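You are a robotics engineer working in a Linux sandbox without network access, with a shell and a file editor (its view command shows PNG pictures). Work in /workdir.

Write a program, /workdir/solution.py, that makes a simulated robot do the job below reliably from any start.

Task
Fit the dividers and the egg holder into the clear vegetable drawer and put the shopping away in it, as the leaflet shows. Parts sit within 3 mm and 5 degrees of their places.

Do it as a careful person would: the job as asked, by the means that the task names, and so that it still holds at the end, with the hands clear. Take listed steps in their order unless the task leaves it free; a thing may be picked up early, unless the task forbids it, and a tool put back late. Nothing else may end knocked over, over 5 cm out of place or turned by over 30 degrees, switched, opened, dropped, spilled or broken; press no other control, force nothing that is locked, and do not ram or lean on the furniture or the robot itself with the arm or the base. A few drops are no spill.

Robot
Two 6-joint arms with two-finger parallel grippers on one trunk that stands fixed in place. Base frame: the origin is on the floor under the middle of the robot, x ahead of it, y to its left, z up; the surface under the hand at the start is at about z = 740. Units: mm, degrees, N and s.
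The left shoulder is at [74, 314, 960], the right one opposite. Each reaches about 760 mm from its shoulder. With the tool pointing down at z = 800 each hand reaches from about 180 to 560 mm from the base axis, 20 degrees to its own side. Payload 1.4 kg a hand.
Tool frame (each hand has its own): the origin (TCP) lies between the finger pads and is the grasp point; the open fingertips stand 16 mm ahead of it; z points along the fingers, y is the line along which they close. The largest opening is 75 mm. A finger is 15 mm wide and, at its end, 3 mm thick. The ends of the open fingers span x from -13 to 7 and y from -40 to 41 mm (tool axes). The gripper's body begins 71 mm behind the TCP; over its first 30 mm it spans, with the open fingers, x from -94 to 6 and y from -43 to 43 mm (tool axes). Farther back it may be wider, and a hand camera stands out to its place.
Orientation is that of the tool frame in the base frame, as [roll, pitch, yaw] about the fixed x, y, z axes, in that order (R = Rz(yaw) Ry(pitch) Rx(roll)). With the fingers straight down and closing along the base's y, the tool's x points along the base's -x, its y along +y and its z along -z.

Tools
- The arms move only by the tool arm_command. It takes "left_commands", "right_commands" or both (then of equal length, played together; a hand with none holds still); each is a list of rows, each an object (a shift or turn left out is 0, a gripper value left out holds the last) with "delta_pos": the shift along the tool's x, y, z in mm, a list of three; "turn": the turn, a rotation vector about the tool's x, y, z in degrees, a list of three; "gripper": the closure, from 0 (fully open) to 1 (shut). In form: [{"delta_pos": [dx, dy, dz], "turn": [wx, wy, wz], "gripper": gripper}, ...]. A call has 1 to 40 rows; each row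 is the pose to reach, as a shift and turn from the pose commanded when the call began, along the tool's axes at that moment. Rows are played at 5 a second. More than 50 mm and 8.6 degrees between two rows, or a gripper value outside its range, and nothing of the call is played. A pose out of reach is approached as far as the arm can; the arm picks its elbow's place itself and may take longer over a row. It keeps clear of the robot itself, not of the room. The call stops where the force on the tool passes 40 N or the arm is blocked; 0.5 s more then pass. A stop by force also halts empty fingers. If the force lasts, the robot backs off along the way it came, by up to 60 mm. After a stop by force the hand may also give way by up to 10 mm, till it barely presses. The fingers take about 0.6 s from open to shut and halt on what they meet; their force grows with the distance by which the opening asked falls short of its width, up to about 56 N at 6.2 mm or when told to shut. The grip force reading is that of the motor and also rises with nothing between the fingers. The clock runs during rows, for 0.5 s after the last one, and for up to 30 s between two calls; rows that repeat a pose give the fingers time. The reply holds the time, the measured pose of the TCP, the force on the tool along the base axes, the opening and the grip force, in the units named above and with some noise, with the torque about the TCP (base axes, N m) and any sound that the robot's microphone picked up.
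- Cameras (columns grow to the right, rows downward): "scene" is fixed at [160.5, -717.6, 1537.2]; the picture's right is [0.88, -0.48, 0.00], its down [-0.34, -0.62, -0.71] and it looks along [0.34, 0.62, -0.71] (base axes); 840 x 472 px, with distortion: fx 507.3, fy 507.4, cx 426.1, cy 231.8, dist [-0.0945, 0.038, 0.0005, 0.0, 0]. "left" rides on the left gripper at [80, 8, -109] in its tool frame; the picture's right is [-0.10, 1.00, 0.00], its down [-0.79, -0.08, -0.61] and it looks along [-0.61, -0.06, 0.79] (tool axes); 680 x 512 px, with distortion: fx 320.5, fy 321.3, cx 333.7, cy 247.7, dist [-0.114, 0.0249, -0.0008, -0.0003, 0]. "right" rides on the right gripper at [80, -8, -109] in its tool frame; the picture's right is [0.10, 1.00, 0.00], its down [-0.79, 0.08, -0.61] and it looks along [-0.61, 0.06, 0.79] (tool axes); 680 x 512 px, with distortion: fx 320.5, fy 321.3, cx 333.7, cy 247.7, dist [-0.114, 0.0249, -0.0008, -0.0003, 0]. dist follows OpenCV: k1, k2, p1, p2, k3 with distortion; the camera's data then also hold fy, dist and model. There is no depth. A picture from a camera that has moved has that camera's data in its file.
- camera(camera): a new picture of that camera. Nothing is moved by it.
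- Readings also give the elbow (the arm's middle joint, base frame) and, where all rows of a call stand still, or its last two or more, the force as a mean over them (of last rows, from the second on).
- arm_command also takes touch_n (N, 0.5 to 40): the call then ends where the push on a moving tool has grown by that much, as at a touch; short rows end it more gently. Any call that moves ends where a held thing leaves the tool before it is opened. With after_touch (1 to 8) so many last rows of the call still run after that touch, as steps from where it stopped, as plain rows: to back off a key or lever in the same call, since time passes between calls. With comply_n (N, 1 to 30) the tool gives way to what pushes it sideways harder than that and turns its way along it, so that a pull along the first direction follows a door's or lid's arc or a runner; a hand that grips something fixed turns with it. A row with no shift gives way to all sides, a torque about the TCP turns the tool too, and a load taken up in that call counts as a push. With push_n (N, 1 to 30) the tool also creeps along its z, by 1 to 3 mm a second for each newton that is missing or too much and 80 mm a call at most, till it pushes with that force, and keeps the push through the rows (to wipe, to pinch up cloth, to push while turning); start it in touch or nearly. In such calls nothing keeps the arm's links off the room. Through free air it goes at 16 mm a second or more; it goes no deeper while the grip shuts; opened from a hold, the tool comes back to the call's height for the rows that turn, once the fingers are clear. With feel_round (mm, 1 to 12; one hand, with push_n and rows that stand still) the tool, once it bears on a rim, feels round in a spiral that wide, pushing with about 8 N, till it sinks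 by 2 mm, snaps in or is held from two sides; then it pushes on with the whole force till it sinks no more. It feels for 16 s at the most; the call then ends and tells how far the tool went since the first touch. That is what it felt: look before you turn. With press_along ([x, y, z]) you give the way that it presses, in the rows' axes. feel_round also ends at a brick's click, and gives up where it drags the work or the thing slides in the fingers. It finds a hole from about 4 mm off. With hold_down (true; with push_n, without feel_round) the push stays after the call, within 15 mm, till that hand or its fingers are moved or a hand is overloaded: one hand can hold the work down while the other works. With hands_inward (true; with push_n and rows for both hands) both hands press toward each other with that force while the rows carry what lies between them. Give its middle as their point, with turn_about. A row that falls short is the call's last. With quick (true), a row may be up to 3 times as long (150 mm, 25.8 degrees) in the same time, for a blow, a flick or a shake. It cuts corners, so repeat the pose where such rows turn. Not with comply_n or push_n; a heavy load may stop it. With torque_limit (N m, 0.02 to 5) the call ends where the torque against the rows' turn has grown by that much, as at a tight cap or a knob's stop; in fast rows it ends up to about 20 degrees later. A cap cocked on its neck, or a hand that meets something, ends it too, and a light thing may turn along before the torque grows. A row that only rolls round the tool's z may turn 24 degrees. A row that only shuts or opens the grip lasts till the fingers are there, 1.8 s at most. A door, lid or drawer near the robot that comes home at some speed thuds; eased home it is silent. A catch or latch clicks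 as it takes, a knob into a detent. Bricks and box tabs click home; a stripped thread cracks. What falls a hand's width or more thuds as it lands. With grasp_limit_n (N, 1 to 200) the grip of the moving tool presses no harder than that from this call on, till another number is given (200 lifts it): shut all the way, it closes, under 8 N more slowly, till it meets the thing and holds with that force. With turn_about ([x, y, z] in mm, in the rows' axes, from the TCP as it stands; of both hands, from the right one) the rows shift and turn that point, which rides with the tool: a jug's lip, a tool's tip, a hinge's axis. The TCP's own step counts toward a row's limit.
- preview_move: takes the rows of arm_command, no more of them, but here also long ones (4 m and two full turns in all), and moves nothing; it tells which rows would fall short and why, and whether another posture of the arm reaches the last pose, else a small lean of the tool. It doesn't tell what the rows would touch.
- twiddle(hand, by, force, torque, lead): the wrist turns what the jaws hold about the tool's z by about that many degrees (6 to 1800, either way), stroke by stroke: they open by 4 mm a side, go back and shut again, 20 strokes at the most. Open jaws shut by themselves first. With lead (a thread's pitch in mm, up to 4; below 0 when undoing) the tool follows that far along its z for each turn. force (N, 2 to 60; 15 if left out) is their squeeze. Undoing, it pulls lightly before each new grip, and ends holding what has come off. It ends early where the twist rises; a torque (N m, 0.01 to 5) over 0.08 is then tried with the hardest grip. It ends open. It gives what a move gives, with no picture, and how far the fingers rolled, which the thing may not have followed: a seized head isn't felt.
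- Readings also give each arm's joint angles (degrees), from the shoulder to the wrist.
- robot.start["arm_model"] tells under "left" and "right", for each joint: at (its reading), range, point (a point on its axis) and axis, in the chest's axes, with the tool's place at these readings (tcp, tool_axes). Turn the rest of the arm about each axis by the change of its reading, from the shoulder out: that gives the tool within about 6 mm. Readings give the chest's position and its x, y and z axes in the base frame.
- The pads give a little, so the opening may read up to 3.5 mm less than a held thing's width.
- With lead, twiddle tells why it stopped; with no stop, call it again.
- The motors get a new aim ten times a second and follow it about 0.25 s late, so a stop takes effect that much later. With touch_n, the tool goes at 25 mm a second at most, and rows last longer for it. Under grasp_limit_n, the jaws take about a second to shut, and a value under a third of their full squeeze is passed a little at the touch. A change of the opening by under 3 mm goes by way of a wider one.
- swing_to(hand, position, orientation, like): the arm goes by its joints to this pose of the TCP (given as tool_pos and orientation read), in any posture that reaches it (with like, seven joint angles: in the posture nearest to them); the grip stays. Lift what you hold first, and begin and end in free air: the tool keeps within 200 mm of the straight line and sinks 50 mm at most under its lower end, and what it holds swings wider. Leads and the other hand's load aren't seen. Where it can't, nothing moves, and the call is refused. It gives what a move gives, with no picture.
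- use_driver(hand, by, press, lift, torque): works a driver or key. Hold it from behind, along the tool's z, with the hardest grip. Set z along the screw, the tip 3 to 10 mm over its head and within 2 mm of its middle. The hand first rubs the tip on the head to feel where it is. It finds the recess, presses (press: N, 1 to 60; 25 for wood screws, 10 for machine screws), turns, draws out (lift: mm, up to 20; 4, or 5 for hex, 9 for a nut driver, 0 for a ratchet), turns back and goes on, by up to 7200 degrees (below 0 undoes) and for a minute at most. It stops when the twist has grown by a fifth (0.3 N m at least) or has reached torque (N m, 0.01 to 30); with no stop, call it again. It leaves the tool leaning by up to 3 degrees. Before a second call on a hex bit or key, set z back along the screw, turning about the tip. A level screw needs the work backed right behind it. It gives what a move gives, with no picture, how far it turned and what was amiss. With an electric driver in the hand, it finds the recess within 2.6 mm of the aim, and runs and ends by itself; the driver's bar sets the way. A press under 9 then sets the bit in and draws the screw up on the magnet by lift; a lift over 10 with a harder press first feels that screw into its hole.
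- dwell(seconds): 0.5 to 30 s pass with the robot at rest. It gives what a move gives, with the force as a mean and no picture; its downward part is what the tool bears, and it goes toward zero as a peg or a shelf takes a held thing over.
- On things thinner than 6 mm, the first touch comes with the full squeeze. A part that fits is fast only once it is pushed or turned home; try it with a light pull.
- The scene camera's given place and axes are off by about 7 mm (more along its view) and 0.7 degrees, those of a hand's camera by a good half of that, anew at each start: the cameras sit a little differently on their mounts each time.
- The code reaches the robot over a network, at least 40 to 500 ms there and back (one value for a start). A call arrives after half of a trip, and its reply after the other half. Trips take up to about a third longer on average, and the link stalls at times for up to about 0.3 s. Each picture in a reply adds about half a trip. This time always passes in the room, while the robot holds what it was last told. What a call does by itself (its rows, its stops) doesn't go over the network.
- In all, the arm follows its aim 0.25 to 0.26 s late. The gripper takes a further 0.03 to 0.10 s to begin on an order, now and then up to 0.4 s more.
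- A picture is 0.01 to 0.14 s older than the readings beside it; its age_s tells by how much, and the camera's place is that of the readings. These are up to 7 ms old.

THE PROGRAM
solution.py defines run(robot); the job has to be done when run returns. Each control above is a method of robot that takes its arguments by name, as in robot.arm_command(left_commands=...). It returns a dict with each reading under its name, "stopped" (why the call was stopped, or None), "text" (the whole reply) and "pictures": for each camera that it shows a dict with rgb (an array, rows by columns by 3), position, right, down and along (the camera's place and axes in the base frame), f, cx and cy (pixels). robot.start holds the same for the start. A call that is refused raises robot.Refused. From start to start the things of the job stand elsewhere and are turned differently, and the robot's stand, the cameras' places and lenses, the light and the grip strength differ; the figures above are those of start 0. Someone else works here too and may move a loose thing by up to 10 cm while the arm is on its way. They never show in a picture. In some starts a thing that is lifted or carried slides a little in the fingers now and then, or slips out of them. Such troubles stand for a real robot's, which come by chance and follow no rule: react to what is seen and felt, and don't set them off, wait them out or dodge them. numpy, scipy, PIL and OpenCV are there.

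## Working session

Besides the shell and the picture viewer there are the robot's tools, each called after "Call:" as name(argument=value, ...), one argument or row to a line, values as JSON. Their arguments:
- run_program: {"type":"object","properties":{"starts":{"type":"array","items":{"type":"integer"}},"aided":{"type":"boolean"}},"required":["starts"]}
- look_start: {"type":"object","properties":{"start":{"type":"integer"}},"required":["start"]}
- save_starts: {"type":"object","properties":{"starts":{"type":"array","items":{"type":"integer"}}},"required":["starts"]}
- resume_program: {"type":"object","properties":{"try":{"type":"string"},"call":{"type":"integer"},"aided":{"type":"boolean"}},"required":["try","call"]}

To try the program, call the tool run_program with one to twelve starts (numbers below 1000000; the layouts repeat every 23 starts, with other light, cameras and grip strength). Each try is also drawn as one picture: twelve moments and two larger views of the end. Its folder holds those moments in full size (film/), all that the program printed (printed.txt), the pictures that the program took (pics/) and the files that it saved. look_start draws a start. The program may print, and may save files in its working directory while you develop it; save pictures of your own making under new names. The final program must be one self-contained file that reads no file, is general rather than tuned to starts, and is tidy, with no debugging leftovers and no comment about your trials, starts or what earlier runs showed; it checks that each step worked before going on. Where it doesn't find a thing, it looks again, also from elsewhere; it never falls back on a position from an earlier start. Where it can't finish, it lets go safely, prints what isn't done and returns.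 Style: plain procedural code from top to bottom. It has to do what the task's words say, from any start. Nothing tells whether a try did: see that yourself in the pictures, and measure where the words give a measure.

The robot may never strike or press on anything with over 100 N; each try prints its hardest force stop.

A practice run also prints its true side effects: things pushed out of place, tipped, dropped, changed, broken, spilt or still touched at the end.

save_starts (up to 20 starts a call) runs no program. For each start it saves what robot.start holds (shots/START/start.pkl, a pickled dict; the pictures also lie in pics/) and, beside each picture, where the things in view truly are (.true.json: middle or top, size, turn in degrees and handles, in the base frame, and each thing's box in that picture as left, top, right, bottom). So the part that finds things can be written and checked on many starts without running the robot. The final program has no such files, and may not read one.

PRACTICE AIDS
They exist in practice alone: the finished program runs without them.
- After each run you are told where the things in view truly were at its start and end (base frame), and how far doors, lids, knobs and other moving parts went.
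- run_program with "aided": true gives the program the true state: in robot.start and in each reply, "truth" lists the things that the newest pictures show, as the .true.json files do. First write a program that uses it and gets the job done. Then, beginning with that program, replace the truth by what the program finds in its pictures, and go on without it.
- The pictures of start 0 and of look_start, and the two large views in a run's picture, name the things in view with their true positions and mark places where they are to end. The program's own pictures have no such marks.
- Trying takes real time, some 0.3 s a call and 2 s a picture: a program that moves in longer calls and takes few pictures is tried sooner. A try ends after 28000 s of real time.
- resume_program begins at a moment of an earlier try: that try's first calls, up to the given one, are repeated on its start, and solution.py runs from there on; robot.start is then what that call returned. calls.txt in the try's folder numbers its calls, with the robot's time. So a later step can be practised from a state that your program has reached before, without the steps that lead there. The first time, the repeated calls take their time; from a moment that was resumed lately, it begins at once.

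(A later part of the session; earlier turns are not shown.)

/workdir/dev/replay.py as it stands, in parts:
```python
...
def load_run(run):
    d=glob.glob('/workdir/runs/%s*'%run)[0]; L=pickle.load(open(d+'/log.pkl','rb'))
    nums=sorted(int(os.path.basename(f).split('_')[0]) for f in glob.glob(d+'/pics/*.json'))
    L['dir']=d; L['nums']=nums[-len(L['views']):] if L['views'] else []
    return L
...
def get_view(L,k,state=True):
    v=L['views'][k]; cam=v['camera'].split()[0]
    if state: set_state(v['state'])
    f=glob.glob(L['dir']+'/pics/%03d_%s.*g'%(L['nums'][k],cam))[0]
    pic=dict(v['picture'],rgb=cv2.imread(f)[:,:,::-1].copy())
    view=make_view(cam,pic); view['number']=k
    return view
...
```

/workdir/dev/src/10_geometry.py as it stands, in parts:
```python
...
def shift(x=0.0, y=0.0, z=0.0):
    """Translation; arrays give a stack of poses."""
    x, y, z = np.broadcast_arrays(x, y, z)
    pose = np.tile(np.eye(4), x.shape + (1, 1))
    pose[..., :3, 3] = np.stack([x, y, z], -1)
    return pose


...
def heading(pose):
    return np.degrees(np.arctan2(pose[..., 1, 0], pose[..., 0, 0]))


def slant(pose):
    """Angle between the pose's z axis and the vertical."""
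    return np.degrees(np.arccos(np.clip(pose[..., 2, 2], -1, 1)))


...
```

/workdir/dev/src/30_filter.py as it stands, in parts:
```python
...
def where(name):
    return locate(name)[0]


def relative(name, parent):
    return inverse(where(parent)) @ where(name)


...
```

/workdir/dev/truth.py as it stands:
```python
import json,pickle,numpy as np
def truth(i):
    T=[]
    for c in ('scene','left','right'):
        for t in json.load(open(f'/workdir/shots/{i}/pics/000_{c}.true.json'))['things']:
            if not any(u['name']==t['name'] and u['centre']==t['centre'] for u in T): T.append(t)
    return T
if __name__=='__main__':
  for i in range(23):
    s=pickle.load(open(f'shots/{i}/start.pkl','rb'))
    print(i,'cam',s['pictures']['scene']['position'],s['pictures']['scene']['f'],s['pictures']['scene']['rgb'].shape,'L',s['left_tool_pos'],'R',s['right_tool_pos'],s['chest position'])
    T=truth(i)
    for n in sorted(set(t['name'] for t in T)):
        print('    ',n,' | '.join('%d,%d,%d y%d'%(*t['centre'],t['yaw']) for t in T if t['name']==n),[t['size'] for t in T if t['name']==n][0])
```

View /workdir/runs/025_start102/film.png

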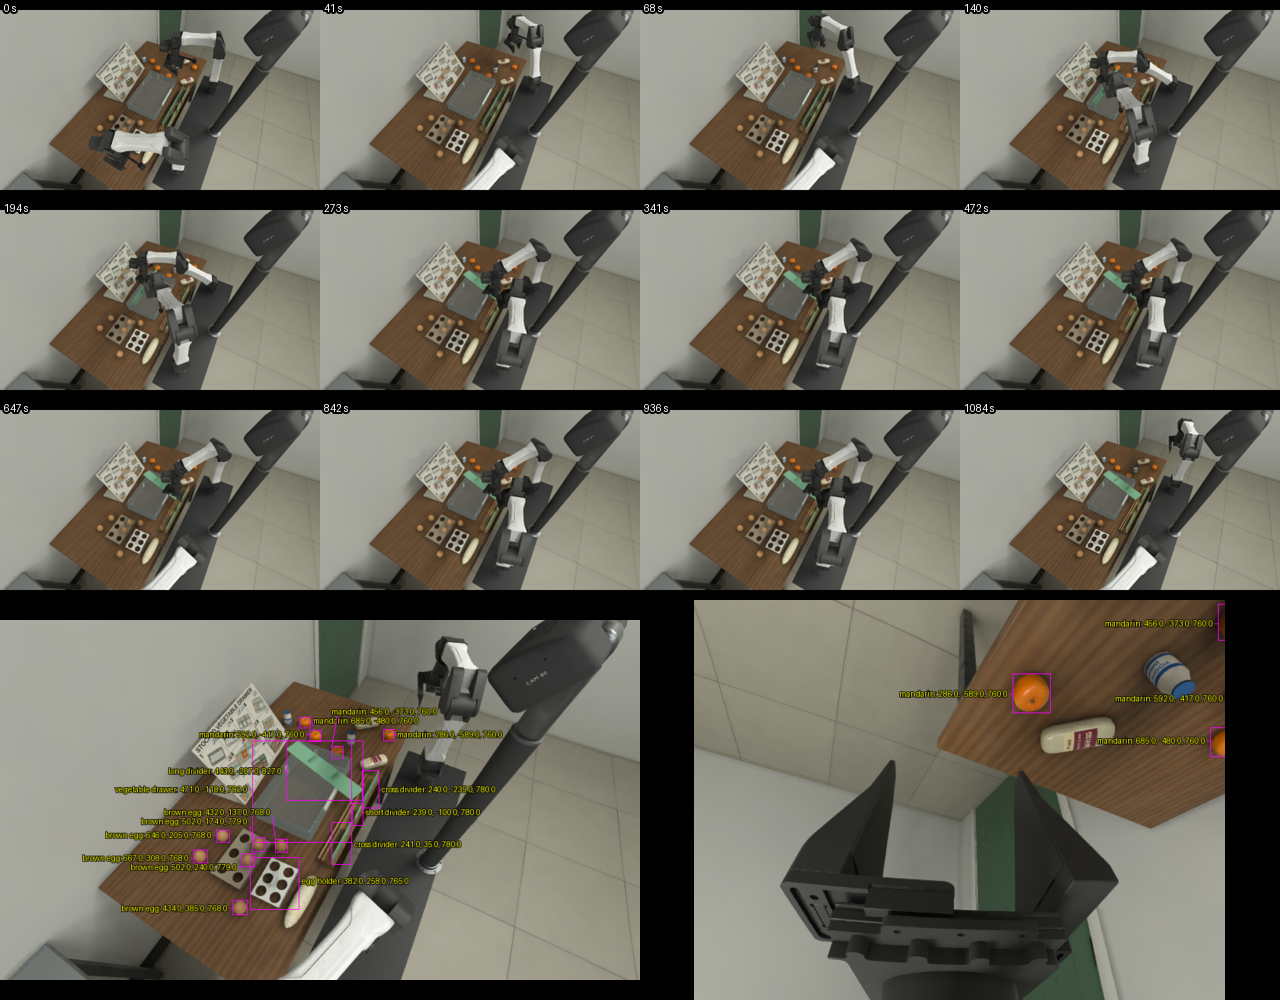

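```bash
cd /workdir; for s in 102 103; do echo == $s; grep -v strays runs/025_start$s/debug.txt | awk '/^>>/{f=1} f' | head -75 | cut -c1-230; done
```

```text
== 102
>> long divider to drawer right cost 0.2 [0.1 0.  0. ] at [ 283. -112.] grasp [-1.88  0.   59.32] tilt 20 call 35 view 16
  v16 r: drar=0.45/3.4/184 !carn=0.22/0.3/68 !rad1=0.24/1.6/40 !eggr=0.32/1.3/16 !cro2=0.05/0.3/17 !egg1=0.31/0.4/12 !egg2=0.21/0.7/16 !egg5=0.20/0.4/23 !egg6=0.21/0.1/13
  v17 r: drar=0.42/2.0/182 !carn=0.22/0.2/46 !rad1=0.26/1.2/35 !egg1=0.15/0.4/14 !egg2=0.22/0.3/14 !egg5=0.16/0.3/25 !egg6=0.10/0.3/11
   at grasp, miss [-0.05  0.39 -1.04  0.06  0.23 -0.18] opening 28.3
   gripped 3.4 miss [ 0.54  1.9  -0.26 -0.29  0.23 -0.06]
  v18 r: !drar=0.24/4.1/204
  v19 l: drar=0.78/4.8/116 lonr=0.75/4.8/158
   slid [-6.47 -0.26  9.59  2.35 -2.23 -1.29] doubt [0.42 0.39 0.48 0.35 0.14 0.19] cost 0.1 ['right', 'left'] True
  v20 r: !drar=0.34/6.1/224
  v21 l: drar=0.78/2.4/114 lonr=0.69/2.2/153
   slid [ 0.54 -0.04 -0.5   0.47  0.09 -0.26] doubt [0.38 0.35 0.43 0.32 0.13 0.16] cost 1.7 ['right', 'left'] True
  v22 l: drar=0.80/1.5/116 lonr=0.70/4.2/152
   stage 88 off [-0.41 -2.22  2.92 -0.41 -1.95  2.68] doubt [0.37 0.38 0.38 0.29 0.12 0.15] True
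  v23 l: drar=0.80/1.0/117 lonr=0.68/2.4/153
   stage 88 off [-0.66 -1.77 -0.9  -0.66 -1.17 -0.5 ] doubt [0.38 0.41 0.38 0.28 0.12 0.14] True
  v24 l: drar=0.81/0.9/119 lonr=0.68/1.8/162
   stage 88 off [-0.44 -1.87 -1.63 -0.44 -1.5  -1.17] doubt [0.37 0.39 0.37 0.27 0.12 0.14] True
  v25 l: drar=0.80/0.8/119 lonr=0.73/1.3/152
   stage 88 off [ 0.03 -1.94  2.46  0.03 -2.21  1.76] doubt [0.38 0.43 0.38 0.27 0.12 0.14] True
  v26 l: drar=0.81/0.8/116 lonr=0.74/2.2/154
   stage 72 off [ 0.19 -0.45  2.58  0.19 -1.47  1.23] doubt [0.39 0.43 0.39 0.26 0.12 0.14] True
  v27 l: drar=0.81/0.6/116 lonr=0.73/1.4/153
   stage 72 off [-0.97  0.22 -1.21 -0.97  0.55 -0.9 ] doubt [0.37 0.41 0.38 0.25 0.12 0.14] True
  v28 l: drar=0.81/0.6/116 lonr=0.74/1.6/152
   stage 45 off [-1.22 -1.27 14.12 -1.21 -1.13 14.89] doubt [0.39 0.44 0.41 0.24 0.13 0.14] True
AGAIN the long divider does not go down
  v29 r: drar=0.43/4.5/215
  v30 l: drar=0.79/1.0/118 lonr=0.73/1.2/164
   slid [-0.03  0.09 -0.74 -0.3  -0.31  0.33] doubt [0.36 0.32 0.39 0.25 0.12 0.15] cost 4.5 ['right', 'left'] True
  v31 l: drar=0.79/1.0/115 lonr=0.74/1.3/156
   stage 88 off [ 1.19 -1.97  1.54  1.19 -1.94  1.74] doubt [0.38 0.41 0.37 0.24 0.12 0.15] True
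  v32 l: drar=0.79/0.5/116 lonr=0.75/1.7/159
   stage 88 off [ 0.61  1.3  -2.74  0.61  1.59 -2.61] doubt [0.37 0.39 0.36 0.23 0.11 0.14] True
  v33 l: drar=0.79/0.5/116 lonr=0.74/1.6/162
   stage 88 off [ 0.55  0.81 -2.79  0.55  1.49 -1.62] doubt [0.37 0.39 0.35 0.23 0.11 0.13] True
  v34 l: drar=0.79/0.4/117 lonr=0.71/0.8/154
   stage 88 off [ 0.78 -0.03  0.41  0.78 -0.67  0.51] doubt [0.37 0.38 0.35 0.23 0.11 0.13] True
  v35 l: drar=0.79/0.3/115 lonr=0.73/1.9/153
   stage 72 off [ 0.73  1.92 -1.21  0.73  0.45 -1.1 ] doubt [0.39 0.42 0.37 0.22 0.12 0.14] True
  v36 l: drar=0.78/0.4/117 lonr=0.74/1.8/155
   stage 72 off [-1.43  0.42 -2.15 -1.42  0.14 -0.07] doubt [0.37 0.38 0.37 0.22 0.12 0.13] True
  v37 l: drar=0.79/0.5/116 lonr=0.75/1.1/154
   stage 72 off [-0.83  0.72 -1.96 -0.83  0.25 -1.07] doubt [0.38 0.39 0.37 0.22 0.12 0.13] True
  v38 l: drar=0.77/0.6/111 lonr=0.76/2.0/147
   stage 45 off [-0.92 -0.35 15.91 -0.92 -0.51 14.79] doubt [0.39 0.43 0.4  0.21 0.13 0.14] True
AGAIN the long divider does not go down
  v39 r: drar=0.46/3.2/218
  v40 l: drar=0.73/2.8/117 lonr=0.76/1.7/162
   slid [-0.02  0.16  0.95 -0.1   0.3   0.25] doubt [0.36 0.31 0.38 0.24 0.12 0.15] cost 1.2 ['right', 'left'] True
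  v41 l: drar=0.73/1.6/121 lonr=0.71/2.3/155
   stage 88 off [-0.74 -0.14 -1.77 -0.74 -0.68 -1.92] doubt [0.38 0.4  0.36 0.23 0.12 0.14] True
  v42 l: drar=0.74/0.7/114 lonr=0.75/2.7/157
   stage 72 off [ 0.5   0.71  1.82  0.51 -0.91  0.42] doubt [0.38 0.41 0.37 0.22 0.12 0.14] True
  v43 l: drar=0.74/0.6/112 lonr=0.74/3.2/151
   stage 45 off [-0.65  0.04 15.35 -0.65  0.04 14.87] doubt [0.39 0.43 0.4  0.21 0.13 0.14] True
SETBACK the long divider does not go down
AGAIN no free way for the right arm
AGAIN no free way for the right arm
SETBACK no free way for the right arm
AGAIN no free way for the right arm
AGAIN no free way for the right arm
SETBACK no free way for the right arm
AGAIN no free way for the right arm
AGAIN no free way for the right arm
SETBACK no free way for the right arm
AGAIN no free way for the right arm
AGAIN no free way for the right arm
SETBACK no free way for the right arm
AGAIN no free way for the right arm
AGAIN no free way for the right arm
SETBACK no free way for the right arm
AGAIN no free way for the right arm
AGAIN no free way for the right arm
SETBACK no free way for the right arm
AGAIN no free way for the right arm
== 103
>> long divider to drawer right cost 0.3 [0.2 0.  0. ] at [317. -48.] grasp [-1.81  0.   59.15] tilt 25 call 35 view 16
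  v16 r: drar=0.76/1.5/149
  v17 r: drar=0.72/1.0/167
   at grasp, miss [ 1.54  0.9   0.92 -0.19  0.13  0.24] opening 26.2
   gripped 3.5 miss [ 1.37  1.22  0.41 -0.17  0.16  0.2 ]
  v18 r: drar=0.72/1.5/189
  v19 l: drar=0.82/1.1/142 lonr=0.75/3.0/148
   slid [ 2.63 -0.12 -0.17  1.44  0.05 -0.57] doubt [0.34 0.35 0.39 0.33 0.13 0.18] cost 0.0 ['right', 'left'] True
  v20 l: drar=0.81/0.8/134 lonr=0.78/4.3/156
   stage 88 off [ 0.07 -2.09 -1.55  0.07 -0.57 -1.  ] doubt [0.35 0.4  0.35 0.28 0.12 0.15] True
  v21 l: drar=0.82/0.4/137 lonr=0.78/1.1/161
   stage 88 off [ 0.56 -0.37 -1.3   0.56 -0.97 -0.83] doubt [0.35 0.37 0.33 0.26 0.11 0.14] True
  v22 l: drar=0.82/0.2/141 lonr=0.73/0.8/157
   stage 72 off [0.36 1.45 2.05 0.36 0.34 1.01] doubt [0.36 0.41 0.35 0.25 0.12 0.14] True
  v23 l: drar=0.82/0.8/144 lonr=0.72/1.3/162
   stage 72 off [-0.86 -0.16 -0.01 -0.86 -0.    0.76] doubt [0.35 0.39 0.35 0.24 0.12 0.14] True
  v24 l: drar=0.82/0.3/142 lonr=0.69/2.9/155
   stage 45 off [-1.17 -0.32  9.3  -1.13  0.06 14.92] doubt [0.37 0.42 0.37 0.23 0.13 0.15] True
AGAIN the long divider does not go down
  v25 r: drar=0.74/1.9/195
  v26 l: drar=0.81/3.4/130 lonr=0.78/1.4/159
   slid [ 0.99  0.02 -0.41 -0.04 -0.65 -0.06] doubt [0.34 0.31 0.36 0.25 0.12 0.16] cost 0.2 ['right', 'left'] True
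  v27 l: drar=0.80/1.1/131 lonr=0.72/3.4/162
   stage 88 off [ 0.7   0.27 -0.54  0.7   0.53  0.58] doubt [0.35 0.37 0.33 0.24 0.11 0.14] True
  v28 l: drar=0.81/0.4/127 lonr=0.73/2.1/160
   stage 72 off [ 1.23  1.06  1.16  1.24  0.39 -1.02] doubt [0.36 0.41 0.34 0.23 0.12 0.15] True
  v29 l: drar=0.76/1.0/148 lonr=0.70/3.8/150
   stage 45 off [ 4.12 -0.82 14.96  4.95  0.57 -9.76] doubt [0.38 0.44 0.37 0.21 0.13 0.15] True
AGAIN the long divider does not go down
  v30 r: drar=0.74/1.2/200
  v31 l: drar=0.66/1.8/132 lonr=0.76/3.6/146
   slid [ 3.12 -0.1  -1.3   0.08 -0.09  0.05] doubt [0.42 0.29 0.38 0.23 0.12 0.14] cost 1.0 ['right', 'left'] True
  v32 l: drar=0.66/1.3/133 lonr=0.74/2.5/151 !man3=0.35/0.2/10
   stage 88 off [-0.17 -0.03  2.64 -0.17 -0.61  2.86] doubt [0.42 0.36 0.35 0.22 0.11 0.13] True
  v33 l: drar=0.67/0.9/131 lonr=0.76/2.3/135 !man3=0.34/0.1/10
   stage 72 off [ 0.63  1.23 -0.19  0.64  0.4   0.44] doubt [0.45 0.41 0.38 0.21 0.12 0.14] True
  v34 l: drar=0.57/1.1/180 lonr=0.64/5.0/124 !man3=0.39/0.2/10
   stage 45 off [  2.48  -0.11  13.63   3.29   1.27 -10.84] doubt [0.54 0.45 0.43 0.2  0.18 0.15] True
SETBACK the long divider does not go down
AGAIN no free way for the right arm
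AGAIN no free way for the right arm
SETBACK no free way for the right arm
AGAIN no free way for the right arm
AGAIN no free way for the right arm
SETBACK no free way for the right arm
AGAIN no free way for the right arm
AGAIN no free way for the right arm
SETBACK no free way for the right arm
AGAIN no free way for the right arm
AGAIN no free way for the right arm
SETBACK no free way for the right arm
AGAIN no free way for the right arm
AGAIN no free way for the right arm
SETBACK no free way for the right arm
AGAIN no free way for the right arm
AGAIN no free way for the right arm
SETBACK no free way for the right arm
AGAIN no free way for the right arm
AGAIN no free way for the right arm
SETBACK no free way for the right arm
AGAIN no free way for the right arm
AGAIN no free way for the right arm
SETBACK no free way for the right arm
  v35 l: 
  v36 l: 
  v37 r: !egg5=0.22/0.4/16
  v38 r: !shor=0.26/1.7/39
  v39 r: drar=0.47/3.1/162 !egg3=0.25/0.1/10
  v40 l: drar=0.65/2.9/157 !lonr=0.10/1.5/155
   slid [-0.12  0.04  0.01 -0.01  0.01  0.02] doubt [2.89 0.4  1.54 0.29 2.5  0.26] cost 0.0 ['right', 'left'] False
  v41 r: drar=0.47/3.6/164 !egg3=0.25/0.5/12
  v42 l: drar=0.69/1.5/150 !lonr=0.10/2.0/159
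   slid [-0.01  0.01  0.03 -0.    0.    0.  ] doubt [12.35  0.59  6.28  0.41 10.6   0.62] cost 0.0 ['right', 'left'] False
  v43 r: drar=0.46/1.5/167 !egg3=0.29/0.1/10
  v44 l: drar=0.68/1.3/149 !lonr=0.07/0.4/155
```

```bash
cd /workdir; cat dev/trace.py; cat dev/pics.py; cat dev/lib.py | head -60
```

```text
# python3 dev/trace.py RUN 'egg holder' -> true positions (drawer frame) when they change
import pickle,glob,sys,numpy as np
def trace(run,name,out=True):
    L=pickle.load(open(glob.glob('/workdir/runs/%s*'%run)[0]+'/log.pkl','rb')); D=None; last=None; res=[]
    for k,v in enumerate(L['views']):
        t=v['truth'] or []
        for x in t:
            if x['name']=='vegetable drawer': D=x
        if D is None: continue
        a=np.radians(D['yaw']+90); R=np.array([[np.cos(a),np.sin(a)],[-np.sin(a),np.cos(a)]])
        for x in t:
            if x['name']==name:
                p=R@(np.array(x['centre'][:2])-D['centre'][:2])-(6,0); s=(round(p[0],1),round(p[1],1),x['foot_top_z'][0],(x['yaw']-D['yaw']-90+90)%180-90,x['tilt'])
                if s!=last and s[2]<746 and abs(s[1])<190: res.append('v%d(%.0f,%.0f,y%.0f)'%(k,s[0],s[1],s[3]))
                last=s
    return res
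if __name__=='__main__':
    for r in sys.argv[1].split(','): print(r,' '.join(trace(r,sys.argv[2])))
# python3 dev/pics.py RUN:v,v RUN:v ... [cols] -> view/a.png (replayed fits)
exec(open('/workdir/dev/replay.py').read().split("if __name__")[0])
ims=[]; cols=3; s=1.0
for a in sys.argv[1:]:
    if ':' not in a: 
        if '.' in a: s=float(a)
        else: cols=int(a)
        continue
    run,vs=a.split(':'); L=load_run(run)
    for k in map(int,vs.split(',')):
        view=get_view(L,k); fits=track(view)
        im=draw(view,fits,1.0,False); cv2.putText(im,'%s v%d'%(run[-2:],k),(5,20),0,.7,(255,255,255),2); ims.append(im)
sheet([cv2.resize(i,None,fx=s,fy=s,interpolation=cv2.INTER_AREA) for i in ims],cols)
import glob,pickle,sys,time,os
sys.path.insert(0,'/workdir/dev')
__OFFLINE__=1
for f in sorted(glob.glob('/workdir/dev/src/*.py')): exec(compile(open(f).read(),f,'exec'))
exec(open('/workdir/dev/debug.py').read())
np.set_printoptions(suppress=True,precision=2,linewidth=200)
from truth import truth
def true_things(i):
    out={};n={}
    for t in truth(i%23):
        nm={'vegetable drawer':'drawer','brown egg':'egg'}.get(t['name'],t['name']); c=t['centre']
        if nm not in KINDS: continue
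        yaw=t['yaw']+{'drawer':90,'egg holder':90}.get(nm,180 if 'divider' in nm else 0)
        T=shift(c[0],c[1],t['foot_top_z'][0])@spin(Z,float(yaw))
        if nm=='drawer': T=T@shift(6,0,0)
        if nm in('egg','mandarin','cross divider'): n[nm]=n.get(nm,0)+1; nm+=' %d'%n[nm]
        out[nm]=T
    return out
def set_arms(e):
    for h in SIDE:
        c=e['cmd'][h]; T=shift(*c[0]); T[:3,:3]=c[1]; ARMS[h]['aim']=T; take_reading(h,read_pose(e['state'],h)); ARMS[h]['opening']=e['state'][h+'_grip_width']
def draw(view,fits,s=1.0,mask=True):
    im=(255*(view['picture']['rgb'][:,:,::-1]/255.)**.7).astype(np.uint8)
    if mask: im[view['masked']]=(im[view['masked']]*.7+[40,0,0]).astype(np.uint8)
    im=cv2.resize(im,None,fx=s,fy=s,interpolation=cv2.INTER_CUBIC); txt=[]
    for n,f in fits.items():
        edges,outward,at,normal,scale,offset,close,rate=f['DEBUG']
        P=at+normal*(rate@f['change'])[:,None]
        for p,c in zip(P,close.max(1)):
            cv2.circle(im,tuple((((p+.5)*s-.5)*8).astype(int).tolist()),int(7),(0,255,0) if c>.3 else (0,0,255),-1,16,3)
        txt.append(('%s %.2f'%(n[:9],f['support']),P.mean(0)*s,f.get('good',1)))
    flip=view['camera']!='scene camera'
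    if flip: im=np.ascontiguousarray(im[::-1,::-1])
    for t,p,g in txt:
        if flip: p=np.array(im.shape[1::-1])-p
        cv2.putText(im,t,(int(p[0])-30,int(p[1])),0,.4,(0,255,255) if g else (255,0,255),1,16)
    return im
def sheet(ims,cols=3,name='a'):
    h=max(i.shape[0] for i in ims); w=min(i.shape[1] for i in ims)
    ims=[cv2.resize(i,(w,int(i.shape[0]*w/i.shape[1])),interpolation=cv2.INTER_AREA) for i in ims]; h=max(i.shape[0] for i in ims)
    ims=[cv2.copyMakeBorder(i,0,h-i.shape[0],0,0,0) for i in ims]
    while len(ims)%cols: ims.append(ims[0]*0)
    cv2.imwrite(f'/workdir/view/{name}.png',np.vstack([np.hstack(ims[k:k+cols]) for k in range(0,len(ims),cols)]))
```

```bash
cd /workdir; cat dev/src/20_shapes.py
```

```text
# ---------------------------------------------------------------- what the things look like
# A thing's frame lies in the middle of its underside, x along its length and z up.
# The drawer's x points away from its handle.

TABLE_Z = 740.0

# Ranges of log brightness, red against blue, and green, each relative to the table's wood.
COLOURS = {
    'clear': [(-0.3, 1.0), (-0.75, -0.3), (-0.08, 0.08)],
    'green': [(-0.4, 1.2), (-0.8, -0.25), (0.13, 0.45)],
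    'white': [(0.3, 1.6), (-0.75, -0.4), (-0.08, 0.06)],
    'paper': [(0.4, 1.7), (-0.7, -0.3), (-0.05, 0.08)],
    'shell': [(-0.3, 0.9), (-0.12, 0.3), (-0.05, 0.07)],
    'lit shell': [(0.3, 0.9), (-0.12, 0.25), (-0.05, 0.07)],
    'orange': [(-0.6, 0.9), (0.55, 2.8), (0.0, 0.9)],
    'peel': [(-1.0, 0.9), (0.2, 2.8), (-0.2, 0.9)],
    'cream': [(0.0, 1.6), (-0.55, -0.12), (-0.02, 0.2)],
    'pale': [(0.55, 1.6), (-0.55, -0.2), (0.0, 0.1)],
    'leaf': [(0.2, 1.4), (-0.35, 0.1), (0.11, 0.3)],
    'pulp': [(-0.2, 0.85), (-0.45, -0.15), (-0.04, 0.06)],
    'blue': [(-0.5, 0.8), (-2.0, -0.9), (-0.15, 0.12)],
    'bottle': [(-0.5, 1.5), (-2.0, -0.3), (-0.15, 0.12)],
    'label': [(-0.4, 0.9), (-0.45, 0.2), (-0.7, -0.12)],
    'wrapper': [(-0.4, 1.6), (-0.55, 0.2), (-0.7, 0.2)],
    'dark': [(-2.0, -0.15), (-0.8, -0.1), (-0.12, 0.06)],
}
COLOUR = {name: k for k, name in enumerate(COLOURS)}
COLOUR_RANGE = np.array(list(COLOURS.values()), np.float32)
COLOUR_SOFT = np.array([0.2, 0.08, 0.035], np.float32)


def edge_rows(points, first, second, colour, one_sided=False, radius=0.0):
    """Edge samples: the point, the normals of the two faces that meet there, the colour, whether
    the edge counts only while its first face is turned to the camera, and how it is rounded."""
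    points, first, second = (a.reshape(-1, 3) for a in np.broadcast_arrays(points, first, second))
    return np.c_[points - radius * (first + second), first, second,
                 np.tile([COLOUR[colour], one_sided, radius], (len(points), 1))]


def box_edges(half, centre, colour, radii=(0, 0, 0), keep=lambda first, second: True, one_sided=False):
    """Edges of a box. radii: of its lower, upright and upper edges; keep chooses by the faces' normals."""
    half, faces, rows = np.array(half, float), [Y, -Y, X, -X, Z, -Z], []
    for k, first in enumerate(faces):
        for second in faces[k // 2 * 2 + 2:]:
            if keep(first, second):
                along = np.cross(first, second) * half
                count = int(np.ceil(norm(along) / 1.7))
                steps = (np.arange(count)[:, None] + 0.5) / count * 2 - 1
                points = centre + (first + second) * half + steps * along
                rows.append(edge_rows(points, first, second, colour, one_sided, radii[int(second[2]) + 1]))
    return np.vstack(rows)


def skin_edges(rings, colour):
    """Edges of a mesh given as a stack of rings that run anticlockwise about the stack's way."""
    beside = np.roll(rings, -1, 1)
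    face = unit(np.cross(beside[1:] - rings[:-1], rings[1:] - beside[:-1]))
    return np.vstack([edge_rows((rings[1:] + rings[:-1]) / 2, np.roll(face, 1, 1), face, colour),
                      edge_rows((rings + beside)[1:-1] / 2, face[:-1], face[1:], colour)])


def lathe(profile, count=28, squareness=2.0):
    """Rings about z from a profile of (radius, z), with long stretches divided."""
    profile = np.array(profile, float)
    parts = [np.linspace(a, b, int(abs(b[1] - a[1]) / 5) + 1, endpoint=False)
             for a, b in zip(profile, profile[1:])]
    radius, z = np.vstack(parts + [profile[-1]]).T
    angle = np.arange(count) * 2 * np.pi / count
    ring = np.c_[np.cos(angle), np.sin(angle)]
    ring /= (abs(ring) ** squareness).sum(1, keepdims=True) ** (1 / squareness)
    return np.dstack([radius[:, None, None] * ring, np.tile(z[:, None], count)])


def oval(radius, half_height, squareness, taper=0.0):
    """Profile of a superellipse that stands on z = 0 and narrows upward by taper."""
    angle = np.linspace(-np.pi / 2, np.pi / 2, 19)
    out, up = np.cos(angle), np.sin(angle)
    scale = (abs(out) ** squareness + abs(up) ** squareness) ** (-1 / squareness)
    return np.c_[radius * out * scale * (1 - taper * up * scale), half_height * (1 + up * scale)]


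def tray_edges(half_length, half_width, top, sheet, holes, hole_radius, colour):
    """A sheet with round holes that stands on a leg along each long side."""
    rows = [box_edges((half_length, half_width, sheet / 2), (0, 0, top - sheet / 2), colour,
                      keep=lambda first, second: second[2] > 0 or first[1] == 0),
            box_edges((half_length, half_width, top / 2), (0, 0, top / 2), colour,
                      keep=lambda first, second: second[2] <= 0 and first[1] != 0, one_sided=True)]
    ring = spin(Z, np.arange(0, 360, 12.0))[:, :3, 0]
    for x, y in holes:
        rows.append(edge_rows((x, y, top) + hole_radius * ring, Z, -ring, colour))
        rows.append(edge_rows((x, y, top - sheet) + hole_radius * ring, -Z, -ring, colour))
    return np.vstack(rows)


def solid(half, centre, corner=0.0, rounding=0.0):
    """A box with rounded corners (seen from above) and rounded top and bottom edges."""
    return [*centre, *half, corner, rounding]


def solid_distance(solids, points):
    """Signed distance from points, given relative to each solid's middle."""
    corner, rounding = solids[..., 6], solids[..., 7]
    beyond = abs(points) - solids[..., 3:6]

    def rounded(a, b, radius):
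        a, b = a + radius, b + radius
        return np.hypot(np.maximum(a, 0), np.maximum(b, 0)) + np.minimum(np.maximum(a, b), 0) - radius

    return rounded(rounded(beyond[..., 0], beyond[..., 1], corner), beyond[..., 2], rounding)


def kind_of(edges, solids, spots, period=0, rough=0.2):
    """spots: points on it with the colour that they show, the first one on its z axis.
    period: the turn about z after which it looks the same (0: it is round).
    rough: how far its true outline may lie from the edges."""
    edges, solids = np.vstack(edges), np.array(solids, float)
    spots = np.array([(*point, COLOUR[colour]) for point, colour in spots], float)
    around = solids[0, :2] + (solids[0, 3:5] + 15) * np.delete(np.stack(grid([-1, 0, 1], [-1, 0, 1]), -1), 4, 0)
    return dict(edges=edges, solids=solids, period=period, rough=rough, size=norm(edges[:, :2]).max(), spots=spots,
                around=np.c_[around, np.tile(spots[0, 2:], (8, 1))])


def divider_kind(length, ribs=()):
    solids = [solid((length / 2, 2, 35), (0, 0, 35))] + [solid((5.6, 3, 30), (x, 5 * side, 30)) for x, side in ribs]
    spots = [((x * length, 0, 55), 'green') for x in (0, -0.4, -0.2, 0.2, 0.4)]
    return kind_of([box_edges((length / 2 - 0.4, 1.9, 34.8), (0, 0, 35), 'green')], solids, spots, 360 if ribs else 180)


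def drawer_kind():
    handle = ((5.6, 79.4, 8.6), (-126, 0, 73.8))
    edges = [box_edges((119.7, 190, 42.2), (0, 0, 42.2), 'clear', (2.2, 5.4, 0)), box_edges(*handle, 'white', (0.5, 0.5, 0.5))]
    solids = [solid((120, 190, 1.5), (0, 0, 1.5)), solid(*handle)]
    for side in (1, -1):
        solids += [solid((1.5, 190, 42.5), (118.5 * side, 0, 42.5)), solid((120, 1.5, 42.5), (0, 188.5 * side, 42.5)),
                   solid((5.6, 3, 33.5), (LONG_SLOT, 184 * side, 33.5)),
                   solid((3, 5.6, 33.5), (-114, CROSS_SLOT * side, 33.5))]
    solids.append(solid((3, 5.6, 33.5), (114, SHORT_SLOT, 33.5)))
    spots = [((x, y, 20), 'clear') for x, y in zip(*grid([0, -100, 100], [0, -165, 165]))]
    return kind_of(edges, solids, spots, 360)


def holder_kind():
    tab = ((19.5, 1.7, 14), (0, 0, 35.3))
    edges = [tray_edges(71.2, 53, 21.5, 0.8, HOLDER_HOLES, 18, 'white'),
             box_edges(*tab, 'white', keep=lambda first, second: second[2] >= 0)]
    spots = [((x, y, 22), 'white') for x, y in zip(*grid([0, -64, -30, 30, 64], [0]))]
    spots += [((x, y, 22), 'white') for x, y in zip(*grid([-23, 23], [-45, 45]))]
    return kind_of(edges, [solid((71, 53, 11), (0, 0, 11)), solid(*tab)], spots, 180)


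def carton_kind():
    spots = [((x, y, 22), 'pulp') for x, y in [(0, 0), *zip(*grid([-90, -33, 33, 90], [-54, 0, 54]))]]
    return kind_of([tray_edges(98.1, 62, 21.2, 1.3, CARTON_HOLES, 18.1, 'pulp')], [solid((98, 62, 11), (0, 0, 11))], spots, 180)


def leaflet_kind():
    """A board that leans back from its lower edge, which is the frame's y axis."""
    tipped = spin(Y, 30.0)
    edges = box_edges((1, 210, 150), (1, 0, 155), 'paper')
    edges = edges[edges[:, 2] < 160]
    edges[:, :9] = (edges[:, :9].reshape(-1, 3) @ tipped[:3, :3].T).reshape(-1, 9)
    steps = [solid((12, 210, 13), tipped[:3, 2] * up + 8 * X) for up in span(13, 340, 28)]
    spots = [(tipped[:3, 2] * up + y * Y, 'paper') for y, up in zip(*grid([0, -203, 203], [6, 90]))]
    return kind_of([edges], [solid((95, 210, 2), (95, 0, 2))] + steps, spots, 360)


def round_kind(profile, colour, solids, spots, rough):
    return kind_of([skin_edges(lathe(profile), colour)], solids, spots, 0, rough)


def lying(rings, height):
    """Rings about z laid along x at a height."""
    return rings[..., [2, 0, 1]] + height * Z


LONG_SLOT, SHORT_SLOT, CROSS_SLOT = 42.0, -51.0, 62.5
HOLDER_HOLES = list(zip(*grid([-47, 0, 47], [-27, 27])))
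CARTON_HOLES = list(zip(*grid([-66, 0, 66], [-33, 33])))
BOTTLE = [(0, 0), (14, 0), (19.2, 3), (19.2, 47.6), (13, 63.5), (13, 69)]
CAP = [(13, 68), (13, 72.3), (0, 72.3)]
RADISH = [(0, -89.2), (12.3, -86.3), (18.3, -74.8), (23.7, -50), (25.8, -19), (26.2, 14), (25.1, 48), (22.5, 69),
          (17.9, 80.6), (7.6, 84.4), (6.6, 89.2), (0, 89.2)]
CAKE = [(0, -61.9), (11.9, -61.4), (19, -57.4), (24.2, -48), (25, -30), (25, 30), (24.2, 48), (19, 57.4), (11.9, 61.4), (0, 61.9)]
RACK_FLOOR = 4.5
RACK_PLACES = {'long divider': (0, 0), 'short divider': (0, 42), 'cross divider 1': (135, 42), 'cross divider 2': (-135, 42)}

KINDS = {
    'drawer': drawer_kind(),
    'long divider': divider_kind(370, [(CROSS_SLOT, 1), (-CROSS_SLOT, 1), (SHORT_SLOT, -1)]),
    'short divider': divider_kind(69),
    'cross divider': divider_kind(153),
    'egg holder': holder_kind(),
    'carton': carton_kind(),
    'leaflet': leaflet_kind(),
    'egg': round_kind(oval(21.1, 26.4, 2.13, 0.165) + (0, 1.6), 'shell',
                      [solid((21.5, 21.5, 23.5), (0, 0, 24), 21.5, 21.5), solid((17, 17, 17), (0, 0, 38), 17, 17)],
                      [((0, 0, 36), 'lit shell'), ((0, 0, 46), 'lit shell')], 0.3),
    'mandarin': round_kind(oval(25.7, 18.5, 3.3, 0.03) + (0, 2.1), 'peel', [solid((26.3, 26.3, 20), (0, 0, 20), 26.3, 14)],
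                           [((x, y, 25), 'orange') for x, y in [(0, 0), *zip(*grid([-12, 12], [-12, 12]))]], 0.9),
    'bottle': kind_of([skin_edges(lathe(BOTTLE), 'bottle'), skin_edges(lathe(CAP), 'bottle')],
                      [solid((19.5, 19.5, 26), (0, 0, 26), 19.5, 2), solid((14, 14, 10), (0, 0, 62), 14, 1)],
                      [((0, 0, 72), 'blue'), ((0, 0, 55), 'bottle'), ((0, 0, 30), 'bottle')]),
    'rice cake': kind_of([skin_edges(lying(lathe(CAKE, 28, 3.2) * (1, 0.68, 1), 18.6), 'cream')],
                         [solid((62, 25, 18), (0, 0, 18), 18, 12)],
                         [((0, 0, 26), 'wrapper')] + [((x, y, 26), 'pale') for x, y in zip(*grid([-44, 44], [-8, 8]))]
                         + [((x, y, 34), 'label') for x, y in zip(*grid([-6, 6], [-12, 12]))], 180, 0.6),
    'radish': kind_of([skin_edges(lying(lathe(RADISH), 24.8), 'cream')], [solid((90, 26, 25), (0, 0, 25), 25, 25)],
                      [((x, 0, 30), 'pale') for x in (0, -70, -35, 30)] + [((72, 0, 30), 'leaf')], 360, 0.8),
}
# What can topple: how high its middle then lies, and by how much it may be tipped.
TOPPLES = {'egg': (22.5, [30, 60, 88]), 'bottle': (19.2, [90])}


def sort_of(name):
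    """Things of one kind are told apart by a number after its name."""
    return name.rstrip(' 123456')


def middle_of(name):
    """The middle of a thing's body in its own frame, as a shift."""
    return shift(*KINDS[sort_of(name)]['solids'][0, :3])


def toppled(name, tilt, yaw):
    """A thing tipped over toward a heading, in the frame of the place under its middle."""
    return shift(0, 0, TOPPLES[sort_of(name)][0]) @ spin(Z, yaw) @ spin(Y, tilt) @ inverse(middle_of(name))


def rack_kind():
    """The rack is known by the dividers that stand in it; its frame lies under the long one."""
    edges, spots = [], []
    for name, (x, y) in RACK_PLACES.items():
        kind = KINDS[sort_of(name)]
        edges.append(kind['edges'][kind['edges'][:, 2] > 25] + np.r_[x, y, RACK_FLOOR, np.zeros(9)])
        spots += [(spot[:3] + (x, y, RACK_FLOOR), 'green') for spot in kind['spots']]
    return kind_of(edges, [solid((220, 35, 10), (0, 21, 10))], spots, 360)


KINDS['rack'] = rack_kind()

# A finger, by tool z: where its far edge is (tool x) and how thick it is.
FINGER = np.array([(-66, -98, 23), (-54, -98, 23), (-50, -80, 22), (-42, -62, 19), (-30, -43, 14.5), (-20, -36.5, 10.3),
                   (-10, -30.2, 6.3), (0, -23.9, 4.45), (8, -18.2, 3.1), (16, -10.9, 1.5)], float)
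FINGER_NEAR = 6.5
PAD = 1.3


def finger_corners(z):
    """The corners of a shut finger's cross-sections."""
    far, thick = (np.interp(z, FINGER[:, 0], FINGER[:, k]) for k in (1, 2))
    near, inner, outer = FINGER_NEAR + 0 * z, PAD + 0 * z, PAD + thick
    return np.array([(near, inner, z), (near, outer, z), (far, outer, z), (far, inner, z)]).transpose(2, 0, 1)


def fingers_kind():
    """The open fingers, whose outline tells where a hand's camera sits."""
    rings = finger_corners(span(-30, 16, 2)) + FULL_OPEN / 2 * Y
    one = np.vstack([skin_edges(rings, 'dark')[:4 * (len(rings) - 1)], edge_rows(rings[-1, :2].mean(0), X, Z, 'dark')])
    return dict(edges=np.vstack([one, one * np.r_[np.tile([1, -1, 1], 3), 1, 1, 1]]), size=FULL_OPEN / 2, rough=0.2)


KINDS['fingers'] = fingers_kind()


def finger_points():
    """Points along a finger's edges and on its back, close enough that no wall fits between them."""
    edges = finger_corners(np.r_[span(16, -30, 3.3), span(-32, -54, 2), -60, -68])
    points = [edges[:, 1], edges[:, 2], edges[::2, 0], edges[::2, 3]]
    for corners in finger_corners(np.r_[16, 10, 2, -8, -18, -28, -38, -46, -54, -68]):
        points.append(np.linspace(corners[1], corners[2], 7)[1:-1])
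    return np.vstack(points)


def body_balls():
    """The gripper's rail, motor and camera, as balls (tool x, y, z and radius)."""
    camera = carry(shift(88.5, 0, -120) @ spin(Y, -37.7), np.stack(grid([-7, 7], [-14, 0, 14], [-7, 7]), -1))
    parts = [(*grid(span(-86, -5, 17), span(-32, 32, 17), [-79]), 14), (*grid([-44], [0], [-105, -125, -145, -165]), 32),
             (*grid(span(-10, 74, 12), [0], [-123]), 9), (*camera.T, 7)]
    return np.vstack([np.stack(np.broadcast_arrays(*part), -1) for part in parts])


FINGER_POINTS, BODY_BALLS = finger_points(), body_balls()


def hand_balls(opening):
    """The whole hand at an opening, as balls in the tool frame."""
    finger = np.c_[FINGER_POINTS + opening / 2 * Y, np.zeros(len(FINGER_POINTS))]
    return np.vstack([finger, finger * (1, -1, 1, 1), BODY_BALLS])


def arm_balls(hand, q):
    """The arm's links as balls in the base frame; q may be a stack."""
    at = [link[..., :3, 3] for link in arm_links(hand, q)[0]]
    balls = []
    for start, end, radius, count in [(at[0] - 70 * Z, at[1], 50, 2), (at[1], at[2], 45, 7), (at[2], at[3], 48, 7),
                                      (at[3], at[4], 42, 3)]:
        for share in np.linspace(0, 1, count):
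            centre = start + share * (end - start)
            balls.append(np.concatenate([centre, np.full(centre.shape[:-1] + (1,), radius)], -1))
    return np.stack(balls, -2)
```

```bash
cd /workdir; cat dev/replay.py; cat > dev/t24.py <<'EOF'
# estimate vs truth of held dividers in the drawer frame: python3 dev/t24.py RUN name v0 v1
exec(open('/workdir/dev/replay.py').read().split("if __name__")[0])
L=load_run(sys.argv[1]); name=sys.argv[2]
for k in range(int(sys.argv[3]),int(sys.argv[4])+1):
    v=L['views'][k]; t={x['name']:x for x in v['truth'] or []}
    get_view(L,k+1); P=relative(name,'drawer')
    if name in t and 'vegetable drawer' in t:
        D=t['vegetable drawer']; x=t[name]
        a=np.radians(D['yaw']+90); R=np.array([[np.cos(a),np.sin(a)],[-np.sin(a),np.cos(a)]])
        p=R@(np.array(x['centre'][:2])-D['centre'][:2])-(6,0)
        print(k,v['camera'][0],'true',p,x['foot_top_z'],'yaw',x['yaw']-D['yaw'],'tilt',x['tilt'],'D',D['centre'],D['yaw'],'| est (next view)',(P@shift(0,0,35))[:3,3],'%.1f %.1f'%(heading(P),slant(P)), where('drawer')[:2,3], '%.1f'%heading(where('drawer')))
EOF
python3 dev/t24.py 025_start103 'long divider' 18 35; python3 dev/t24.py 025_start102 'long divider' 18 44
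```

```text
exec(open('/workdir/dev/lib.py').read())
import re
def load_run(run):
    d=glob.glob('/workdir/runs/%s*'%run)[0]; L=pickle.load(open(d+'/log.pkl','rb'))
    nums=sorted(int(os.path.basename(f).split('_')[0]) for f in glob.glob(d+'/pics/*.json'))
    L['dir']=d; L['nums']=nums[-len(L['views']):] if L['views'] else []
    return L
def set_state(s):
    THINGS.clear(); ARMS.clear()
    FILTER.update(table=Delaunay(s['table']) if s.get('table') is not None and s['table'].shape[1]==2 else None,mean=s['mean'].copy(),cov=s['cov'].astype(float))
    for h,a in s['arms'].items(): ARMS[h]={k:(v.copy() if hasattr(v,'copy') else v) for k,v in a.items()}
    for n,t in s['things'].items(): THINGS[n]=dict(t,kind=KINDS['fingers'] if 'fingers' in n else KINDS.get(sort_of(n)))
def get_view(L,k,state=True):
    v=L['views'][k]; cam=v['camera'].split()[0]
    if state: set_state(v['state'])
    f=glob.glob(L['dir']+'/pics/%03d_%s.*g'%(L['nums'][k],cam))[0]
    pic=dict(v['picture'],rgb=cv2.imread(f)[:,:,::-1].copy())
    view=make_view(cam,pic); view['number']=k
    return view
if __name__=='__main__' and len(sys.argv)>2 and sys.argv[0].endswith('replay.py'):
    L=load_run(sys.argv[1]); ims=[]
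    for k in map(int,sys.argv[2].split(',')):
        view=get_view(L,k); fits=track(view); DEBUG_FITS(view,fits)
        im=draw(view,fits,1.0,'nomask' not in sys.argv); cv2.putText(im,'v%d'%k,(5,20),0,.7,(255,255,255),2); ims.append(im)
    sheet(ims,int(sys.argv[3]) if len(sys.argv)>3 else 2)
18 r true [42.98 -1.86] [831.0, 902.0] yaw 1.0 tilt 0 D [473.0, -62.0, 782.0] -89.0 | est (next view) [ 43.12   0.38 126.16] 89.9 0.3 [485.06 -63.25] 1.0
19 l true [42.98 -1.86] [831.0, 902.0] yaw 1.0 tilt 0 D [473.0, -62.0, 782.0] -89.0 | est (next view) [ 43.09  -1.9  124.79] 89.8 0.1 [485.07 -63.24] 1.0
20 l true [41.03  1.18] [831.0, 902.0] yaw 1.0 tilt 1 D [473.0, -62.0, 782.0] -89.0 | est (next view) [ 42.46   0.83 125.  ] 90.2 0.3 [485.18 -63.17] 1.0
21 l true [41.03  1.18] [831.0, 902.0] yaw 1.0 tilt 1 D [473.0, -62.0, 782.0] -89.0 | est (next view) [ 41.1    0.35 111.4 ] 90.1 0.2 [485.29 -63.07] 1.0
22 l true [40.01  0.2 ] [818.0, 888.0] yaw 1.0 tilt 2 D [473.0, -62.0, 782.0] -89.0 | est (next view) [ 42.17  -1.32 110.6 ] 89.8 0.2 [485.34 -63.03] 1.0
23 l true [41.01  0.18] [815.0, 888.0] yaw 1.0 tilt 2 D [473.0, -62.0, 782.0] -89.0 | est (next view) [41.12  0.   93.93] 90.0 0.5 [485.38 -63.13] 1.0
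24 l true [39.99 -0.8 ] [800.0, 875.0] yaw 1.0 tilt 2 D [473.0, -62.0, 782.0] -89.0 | est (next view) [ 42.37   2.95 117.76] 89.9 0.5 [485.43 -63.09] 1.0
25 r true [41.01  0.18] [821.0, 894.0] yaw 1.0 tilt 3 D [472.0, -61.0, 782.0] -89.0 | est (next view) [ 41.31   2.69 117.01] 90.0 0.7 [485.18 -63.12] 1.0
26 l true [41.01  0.18] [821.0, 894.0] yaw 1.0 tilt 3 D [472.0, -61.0, 782.0] -89.0 | est (next view) [ 41.04   0.16 125.64] 90.0 0.1 [485.21 -62.9 ] 1.0
27 l true [41.03  1.18] [832.0, 903.0] yaw 1.0 tilt 2 D [472.0, -61.0, 782.0] -89.0 | est (next view) [ 41.48  -0.09 109.92] 89.9 0.2 [485.19 -62.59] 1.0
28 l true [41.03  1.18] [816.0, 887.0] yaw 1.0 tilt 2 D [472.0, -61.0, 782.0] -89.0 | est (next view) [41.86  1.48 85.98] 90.1 1.0 [485.17 -62.45] 1.0
29 l true [42.03  1.16] [778.0, 877.0] yaw 1.0 tilt 5 D [472.0, -61.0, 782.0] -89.0 | est (next view) [ 42.63   2.02 128.99] 90.1 0.6 [485.23 -62.32] 1.0
30 r true [39.96 -2.8 ] [834.0, 904.0] yaw 1.0 tilt 2 D [472.0, -61.0, 782.0] -89.0 | est (next view) [ 41.39   0.88 127.78] 90.0 0.5 [485.33 -62.37] 1.0
31 l true [39.96 -2.8 ] [834.0, 904.0] yaw 1.0 tilt 2 D [472.0, -61.0, 782.0] -89.0 | est (next view) [ 42.86  -0.6  129.59] 90.1 0.4 [485.4  -62.23] 1.0
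32 l true [40.05  2.2 ] [835.0, 907.0] yaw 1.0 tilt 2 D [472.0, -61.0, 782.0] -89.0 | est (next view) [ 40.63  -0.1  110.45] 90.0 0.2 [485.53 -62.06] 0.9
33 l true [40.06  3.2 ] [817.0, 889.0] yaw 1.0 tilt 2 D [472.0, -61.0, 782.0] -89.0 | est (next view) [40.73 -1.53 83.41] 90.0 0.4 [485.58 -62.01] 0.9
34 l true [41.03  1.18] [777.0, 877.0] yaw 1.0 tilt 5 D [472.0, -61.0, 782.0] -89.0 | est (next view) [-344.26 -495.14  252.35] -71.6 4.3 [485.62 -61.91] 0.9
35 l true [-341.71 -496.22] [949.0, 1036.0] yaw 199.0 tilt 3 D [472.0, -61.0, 782.0] -89.0 | est (next view) [-344.15 -495.43  252.62] -71.6 4.1 [485.43 -61.98] 0.9
18 r true [50.18  4.04] [819.0, 897.0] yaw 0.0 tilt 1 D [470.0, -119.0, 782.0] -88.0 | est (next view) [ 44.11  -4.57 125.79] 89.6 0.5 [ 483.07 -122.24] 1.5
19 l true [50.18  4.04] [819.0, 897.0] yaw 0.0 tilt 1 D [470.0, -119.0, 782.0] -88.0 | est (next view) [ 43.18  -0.47 125.22] 90.1 0.3 [ 481.94 -122.84] 1.3
20 r true [47.9  -3.88] [827.0, 902.0] yaw -1.0 tilt 3 D [470.0, -119.0, 782.0] -88.0 | est (next view) [ 43.83  -2.06 125.49] 89.9 0.3 [ 481.93 -122.78] 1.3
21 l true [47.9  -3.88] [827.0, 902.0] yaw -1.0 tilt 3 D [470.0, -119.0, 782.0] -88.0 | est (next view) [ 42.46   0.19 128.64] 89.9 0.4 [ 481.76 -123.14] 1.2
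22 l true [49.93 -2.95] [831.0, 904.0] yaw -1.0 tilt 2 D [470.0, -119.0, 782.0] -88.0 | est (next view) [ 42.72  -0.93 126.13] 89.8 0.1 [ 481.46 -123.37] 1.2
23 l true [47.97 -1.88] [827.0, 901.0] yaw -1.0 tilt 3 D [470.0, -119.0, 782.0] -88.0 | est (next view) [ 43.05  -0.51 124.99] 89.9 0.3 [ 481.21 -123.48] 1.2
24 l true [47.97 -1.88] [826.0, 900.0] yaw -1.0 tilt 3 D [470.0, -119.0, 782.0] -88.0 | est (next view) [ 43.19   0.48 127.92] 90.1 0.6 [ 481.07 -123.55] 1.1
25 l true [47.97 -1.88] [831.0, 904.0] yaw -1.0 tilt 3 D [470.0, -119.0, 782.0] -88.0 | est (next view) [ 42.03   1.19 111.5 ] 90.2 0.6 [ 480.96 -123.6 ] 1.1
26 l true [46.97 -1.85] [814.0, 887.0] yaw -1.0 tilt 3 D [470.0, -119.0, 782.0] -88.0 | est (next view) [ 41.43  -0.85 108.51] 90.0 0.2 [ 480.85 -123.62] 1.1
27 l true [45.93 -2.81] [810.0, 885.0] yaw -1.0 tilt 4 D [470.0, -119.0, 782.0] -88.0 | est (next view) [42.05 -0.74 97.51] 90.0 0.7 [ 480.73 -123.66] 1.1
28 l true [45.93 -2.81] [801.0, 873.0] yaw -1.0 tilt 3 D [470.0, -119.0, 782.0] -88.0 | est (next view) [ 44.51   0.65 113.45] 89.9 0.9 [ 480.71 -123.72] 1.1
29 r true [46.97 -1.85] [817.0, 889.0] yaw -1.0 tilt 4 D [470.0, -119.0, 782.0] -88.0 | est (next view) [ 45.88  -0.49 112.61] 89.6 1.0 [ 479.92 -123.99] 1.3
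30 l true [46.97 -1.85] [817.0, 889.0] yaw -1.0 tilt 4 D [470.0, -119.0, 782.0] -88.0 | est (next view) [ 43.46   1.74 127.62] 89.9 0.3 [ 479.96 -123.97] 1.3
31 l true [47.   -0.85] [830.0, 903.0] yaw -1.0 tilt 3 D [470.0, -119.0, 782.0] -88.0 | est (next view) [ 40.48   0.14 123.79] 89.9 0.2 [ 480.11 -123.9 ] 1.2
32 l true [44.   -0.75] [826.0, 899.0] yaw -1.0 tilt 3 D [470.0, -119.0, 782.0] -88.0 | est (next view) [ 40.69   0.54 124.  ] 89.9 0.4 [ 480.13 -123.89] 1.2
33 l true [44.   -0.75] [827.0, 900.0] yaw -1.0 tilt 4 D [470.0, -119.0, 782.0] -88.0 | est (next view) [ 42.48   0.61 126.78] 90.1 0.1 [ 480.11 -123.91] 1.2
34 l true [45.   -0.78] [829.0, 903.0] yaw -1.0 tilt 3 D [470.0, -119.0, 782.0] -88.0 | est (next view) [ 40.94   1.09 108.  ] 90.2 0.3 [ 480.19 -123.96] 1.2
35 l true [45.   -0.78] [811.0, 885.0] yaw -1.0 tilt 4 D [470.0, -119.0, 782.0] -88.0 | est (next view) [ 42.12  -1.46 108.81] 90.0 0.3 [ 480.15 -123.93] 1.2
36 l true [44.97 -1.78] [810.0, 886.0] yaw -1.0 tilt 3 D [470.0, -119.0, 782.0] -88.0 | est (next view) [ 41.65  -0.46 108.52] 90.1 0.3 [ 480.15 -123.94] 1.2
37 l true [44.97 -1.78] [810.0, 885.0] yaw -1.0 tilt 3 D [470.0, -119.0, 782.0] -88.0 | est (next view) [41.8  -0.76 97.45] 90.0 0.8 [ 480.14 -123.95] 1.3
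38 l true [45.97 -1.81] [801.0, 874.0] yaw -1.0 tilt 2 D [470.0, -119.0, 782.0] -88.0 | est (next view) [ 47.24   2.27 120.59] 90.2 0.4 [ 480.18 -124.01] 1.3
39 r true [48.   -0.89] [824.0, 895.0] yaw -1.0 tilt 2 D [471.0, -119.0, 782.0] -88.0 | est (next view) [ 47.98   1.08 120.03] 90.0 0.4 [ 480.11 -124.16] 1.4
40 l true [48.   -0.89] [824.0, 895.0] yaw -1.0 tilt 2 D [471.0, -119.0, 782.0] -88.0 | est (next view) [ 41.94  -1.16 124.24] 90.0 0.2 [ 480.21 -123.96] 1.4
41 l true [44.97 -1.78] [828.0, 900.0] yaw 0.0 tilt 2 D [471.0, -119.0, 782.0] -88.0 | est (next view) [ 41.46   1.59 110.56] 90.3 0.3 [ 480.35 -123.76] 1.4
42 l true [44.97 -1.78] [815.0, 887.0] yaw 0.0 tilt 2 D [471.0, -119.0, 782.0] -88.0 | est (next view) [41.76  0.53 96.9 ] 90.0 0.6 [ 480.43 -123.65] 1.5
43 l true [44.97 -1.78] [801.0, 873.0] yaw -1.0 tilt 2 D [471.0, -119.0, 782.0] -88.0 | est (next view) [-338.53 -438.13  242.08] -70.8 4.4 [ 480.54 -123.62] 1.5
44 l true [-338.16 -428.67] [930.0, 1027.0] yaw 199.0 tilt 4 D [471.0, -118.0, 782.0] -88.0 | est (next view) [-339.67 -438.07  240.32] -71.1 4.8 [ 480.86 -123.23] 1.4
```

```bash
cd /workdir; python3 dev/pics.py 025_start103:19,23,28,33 2
```

```text
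(no output)
```

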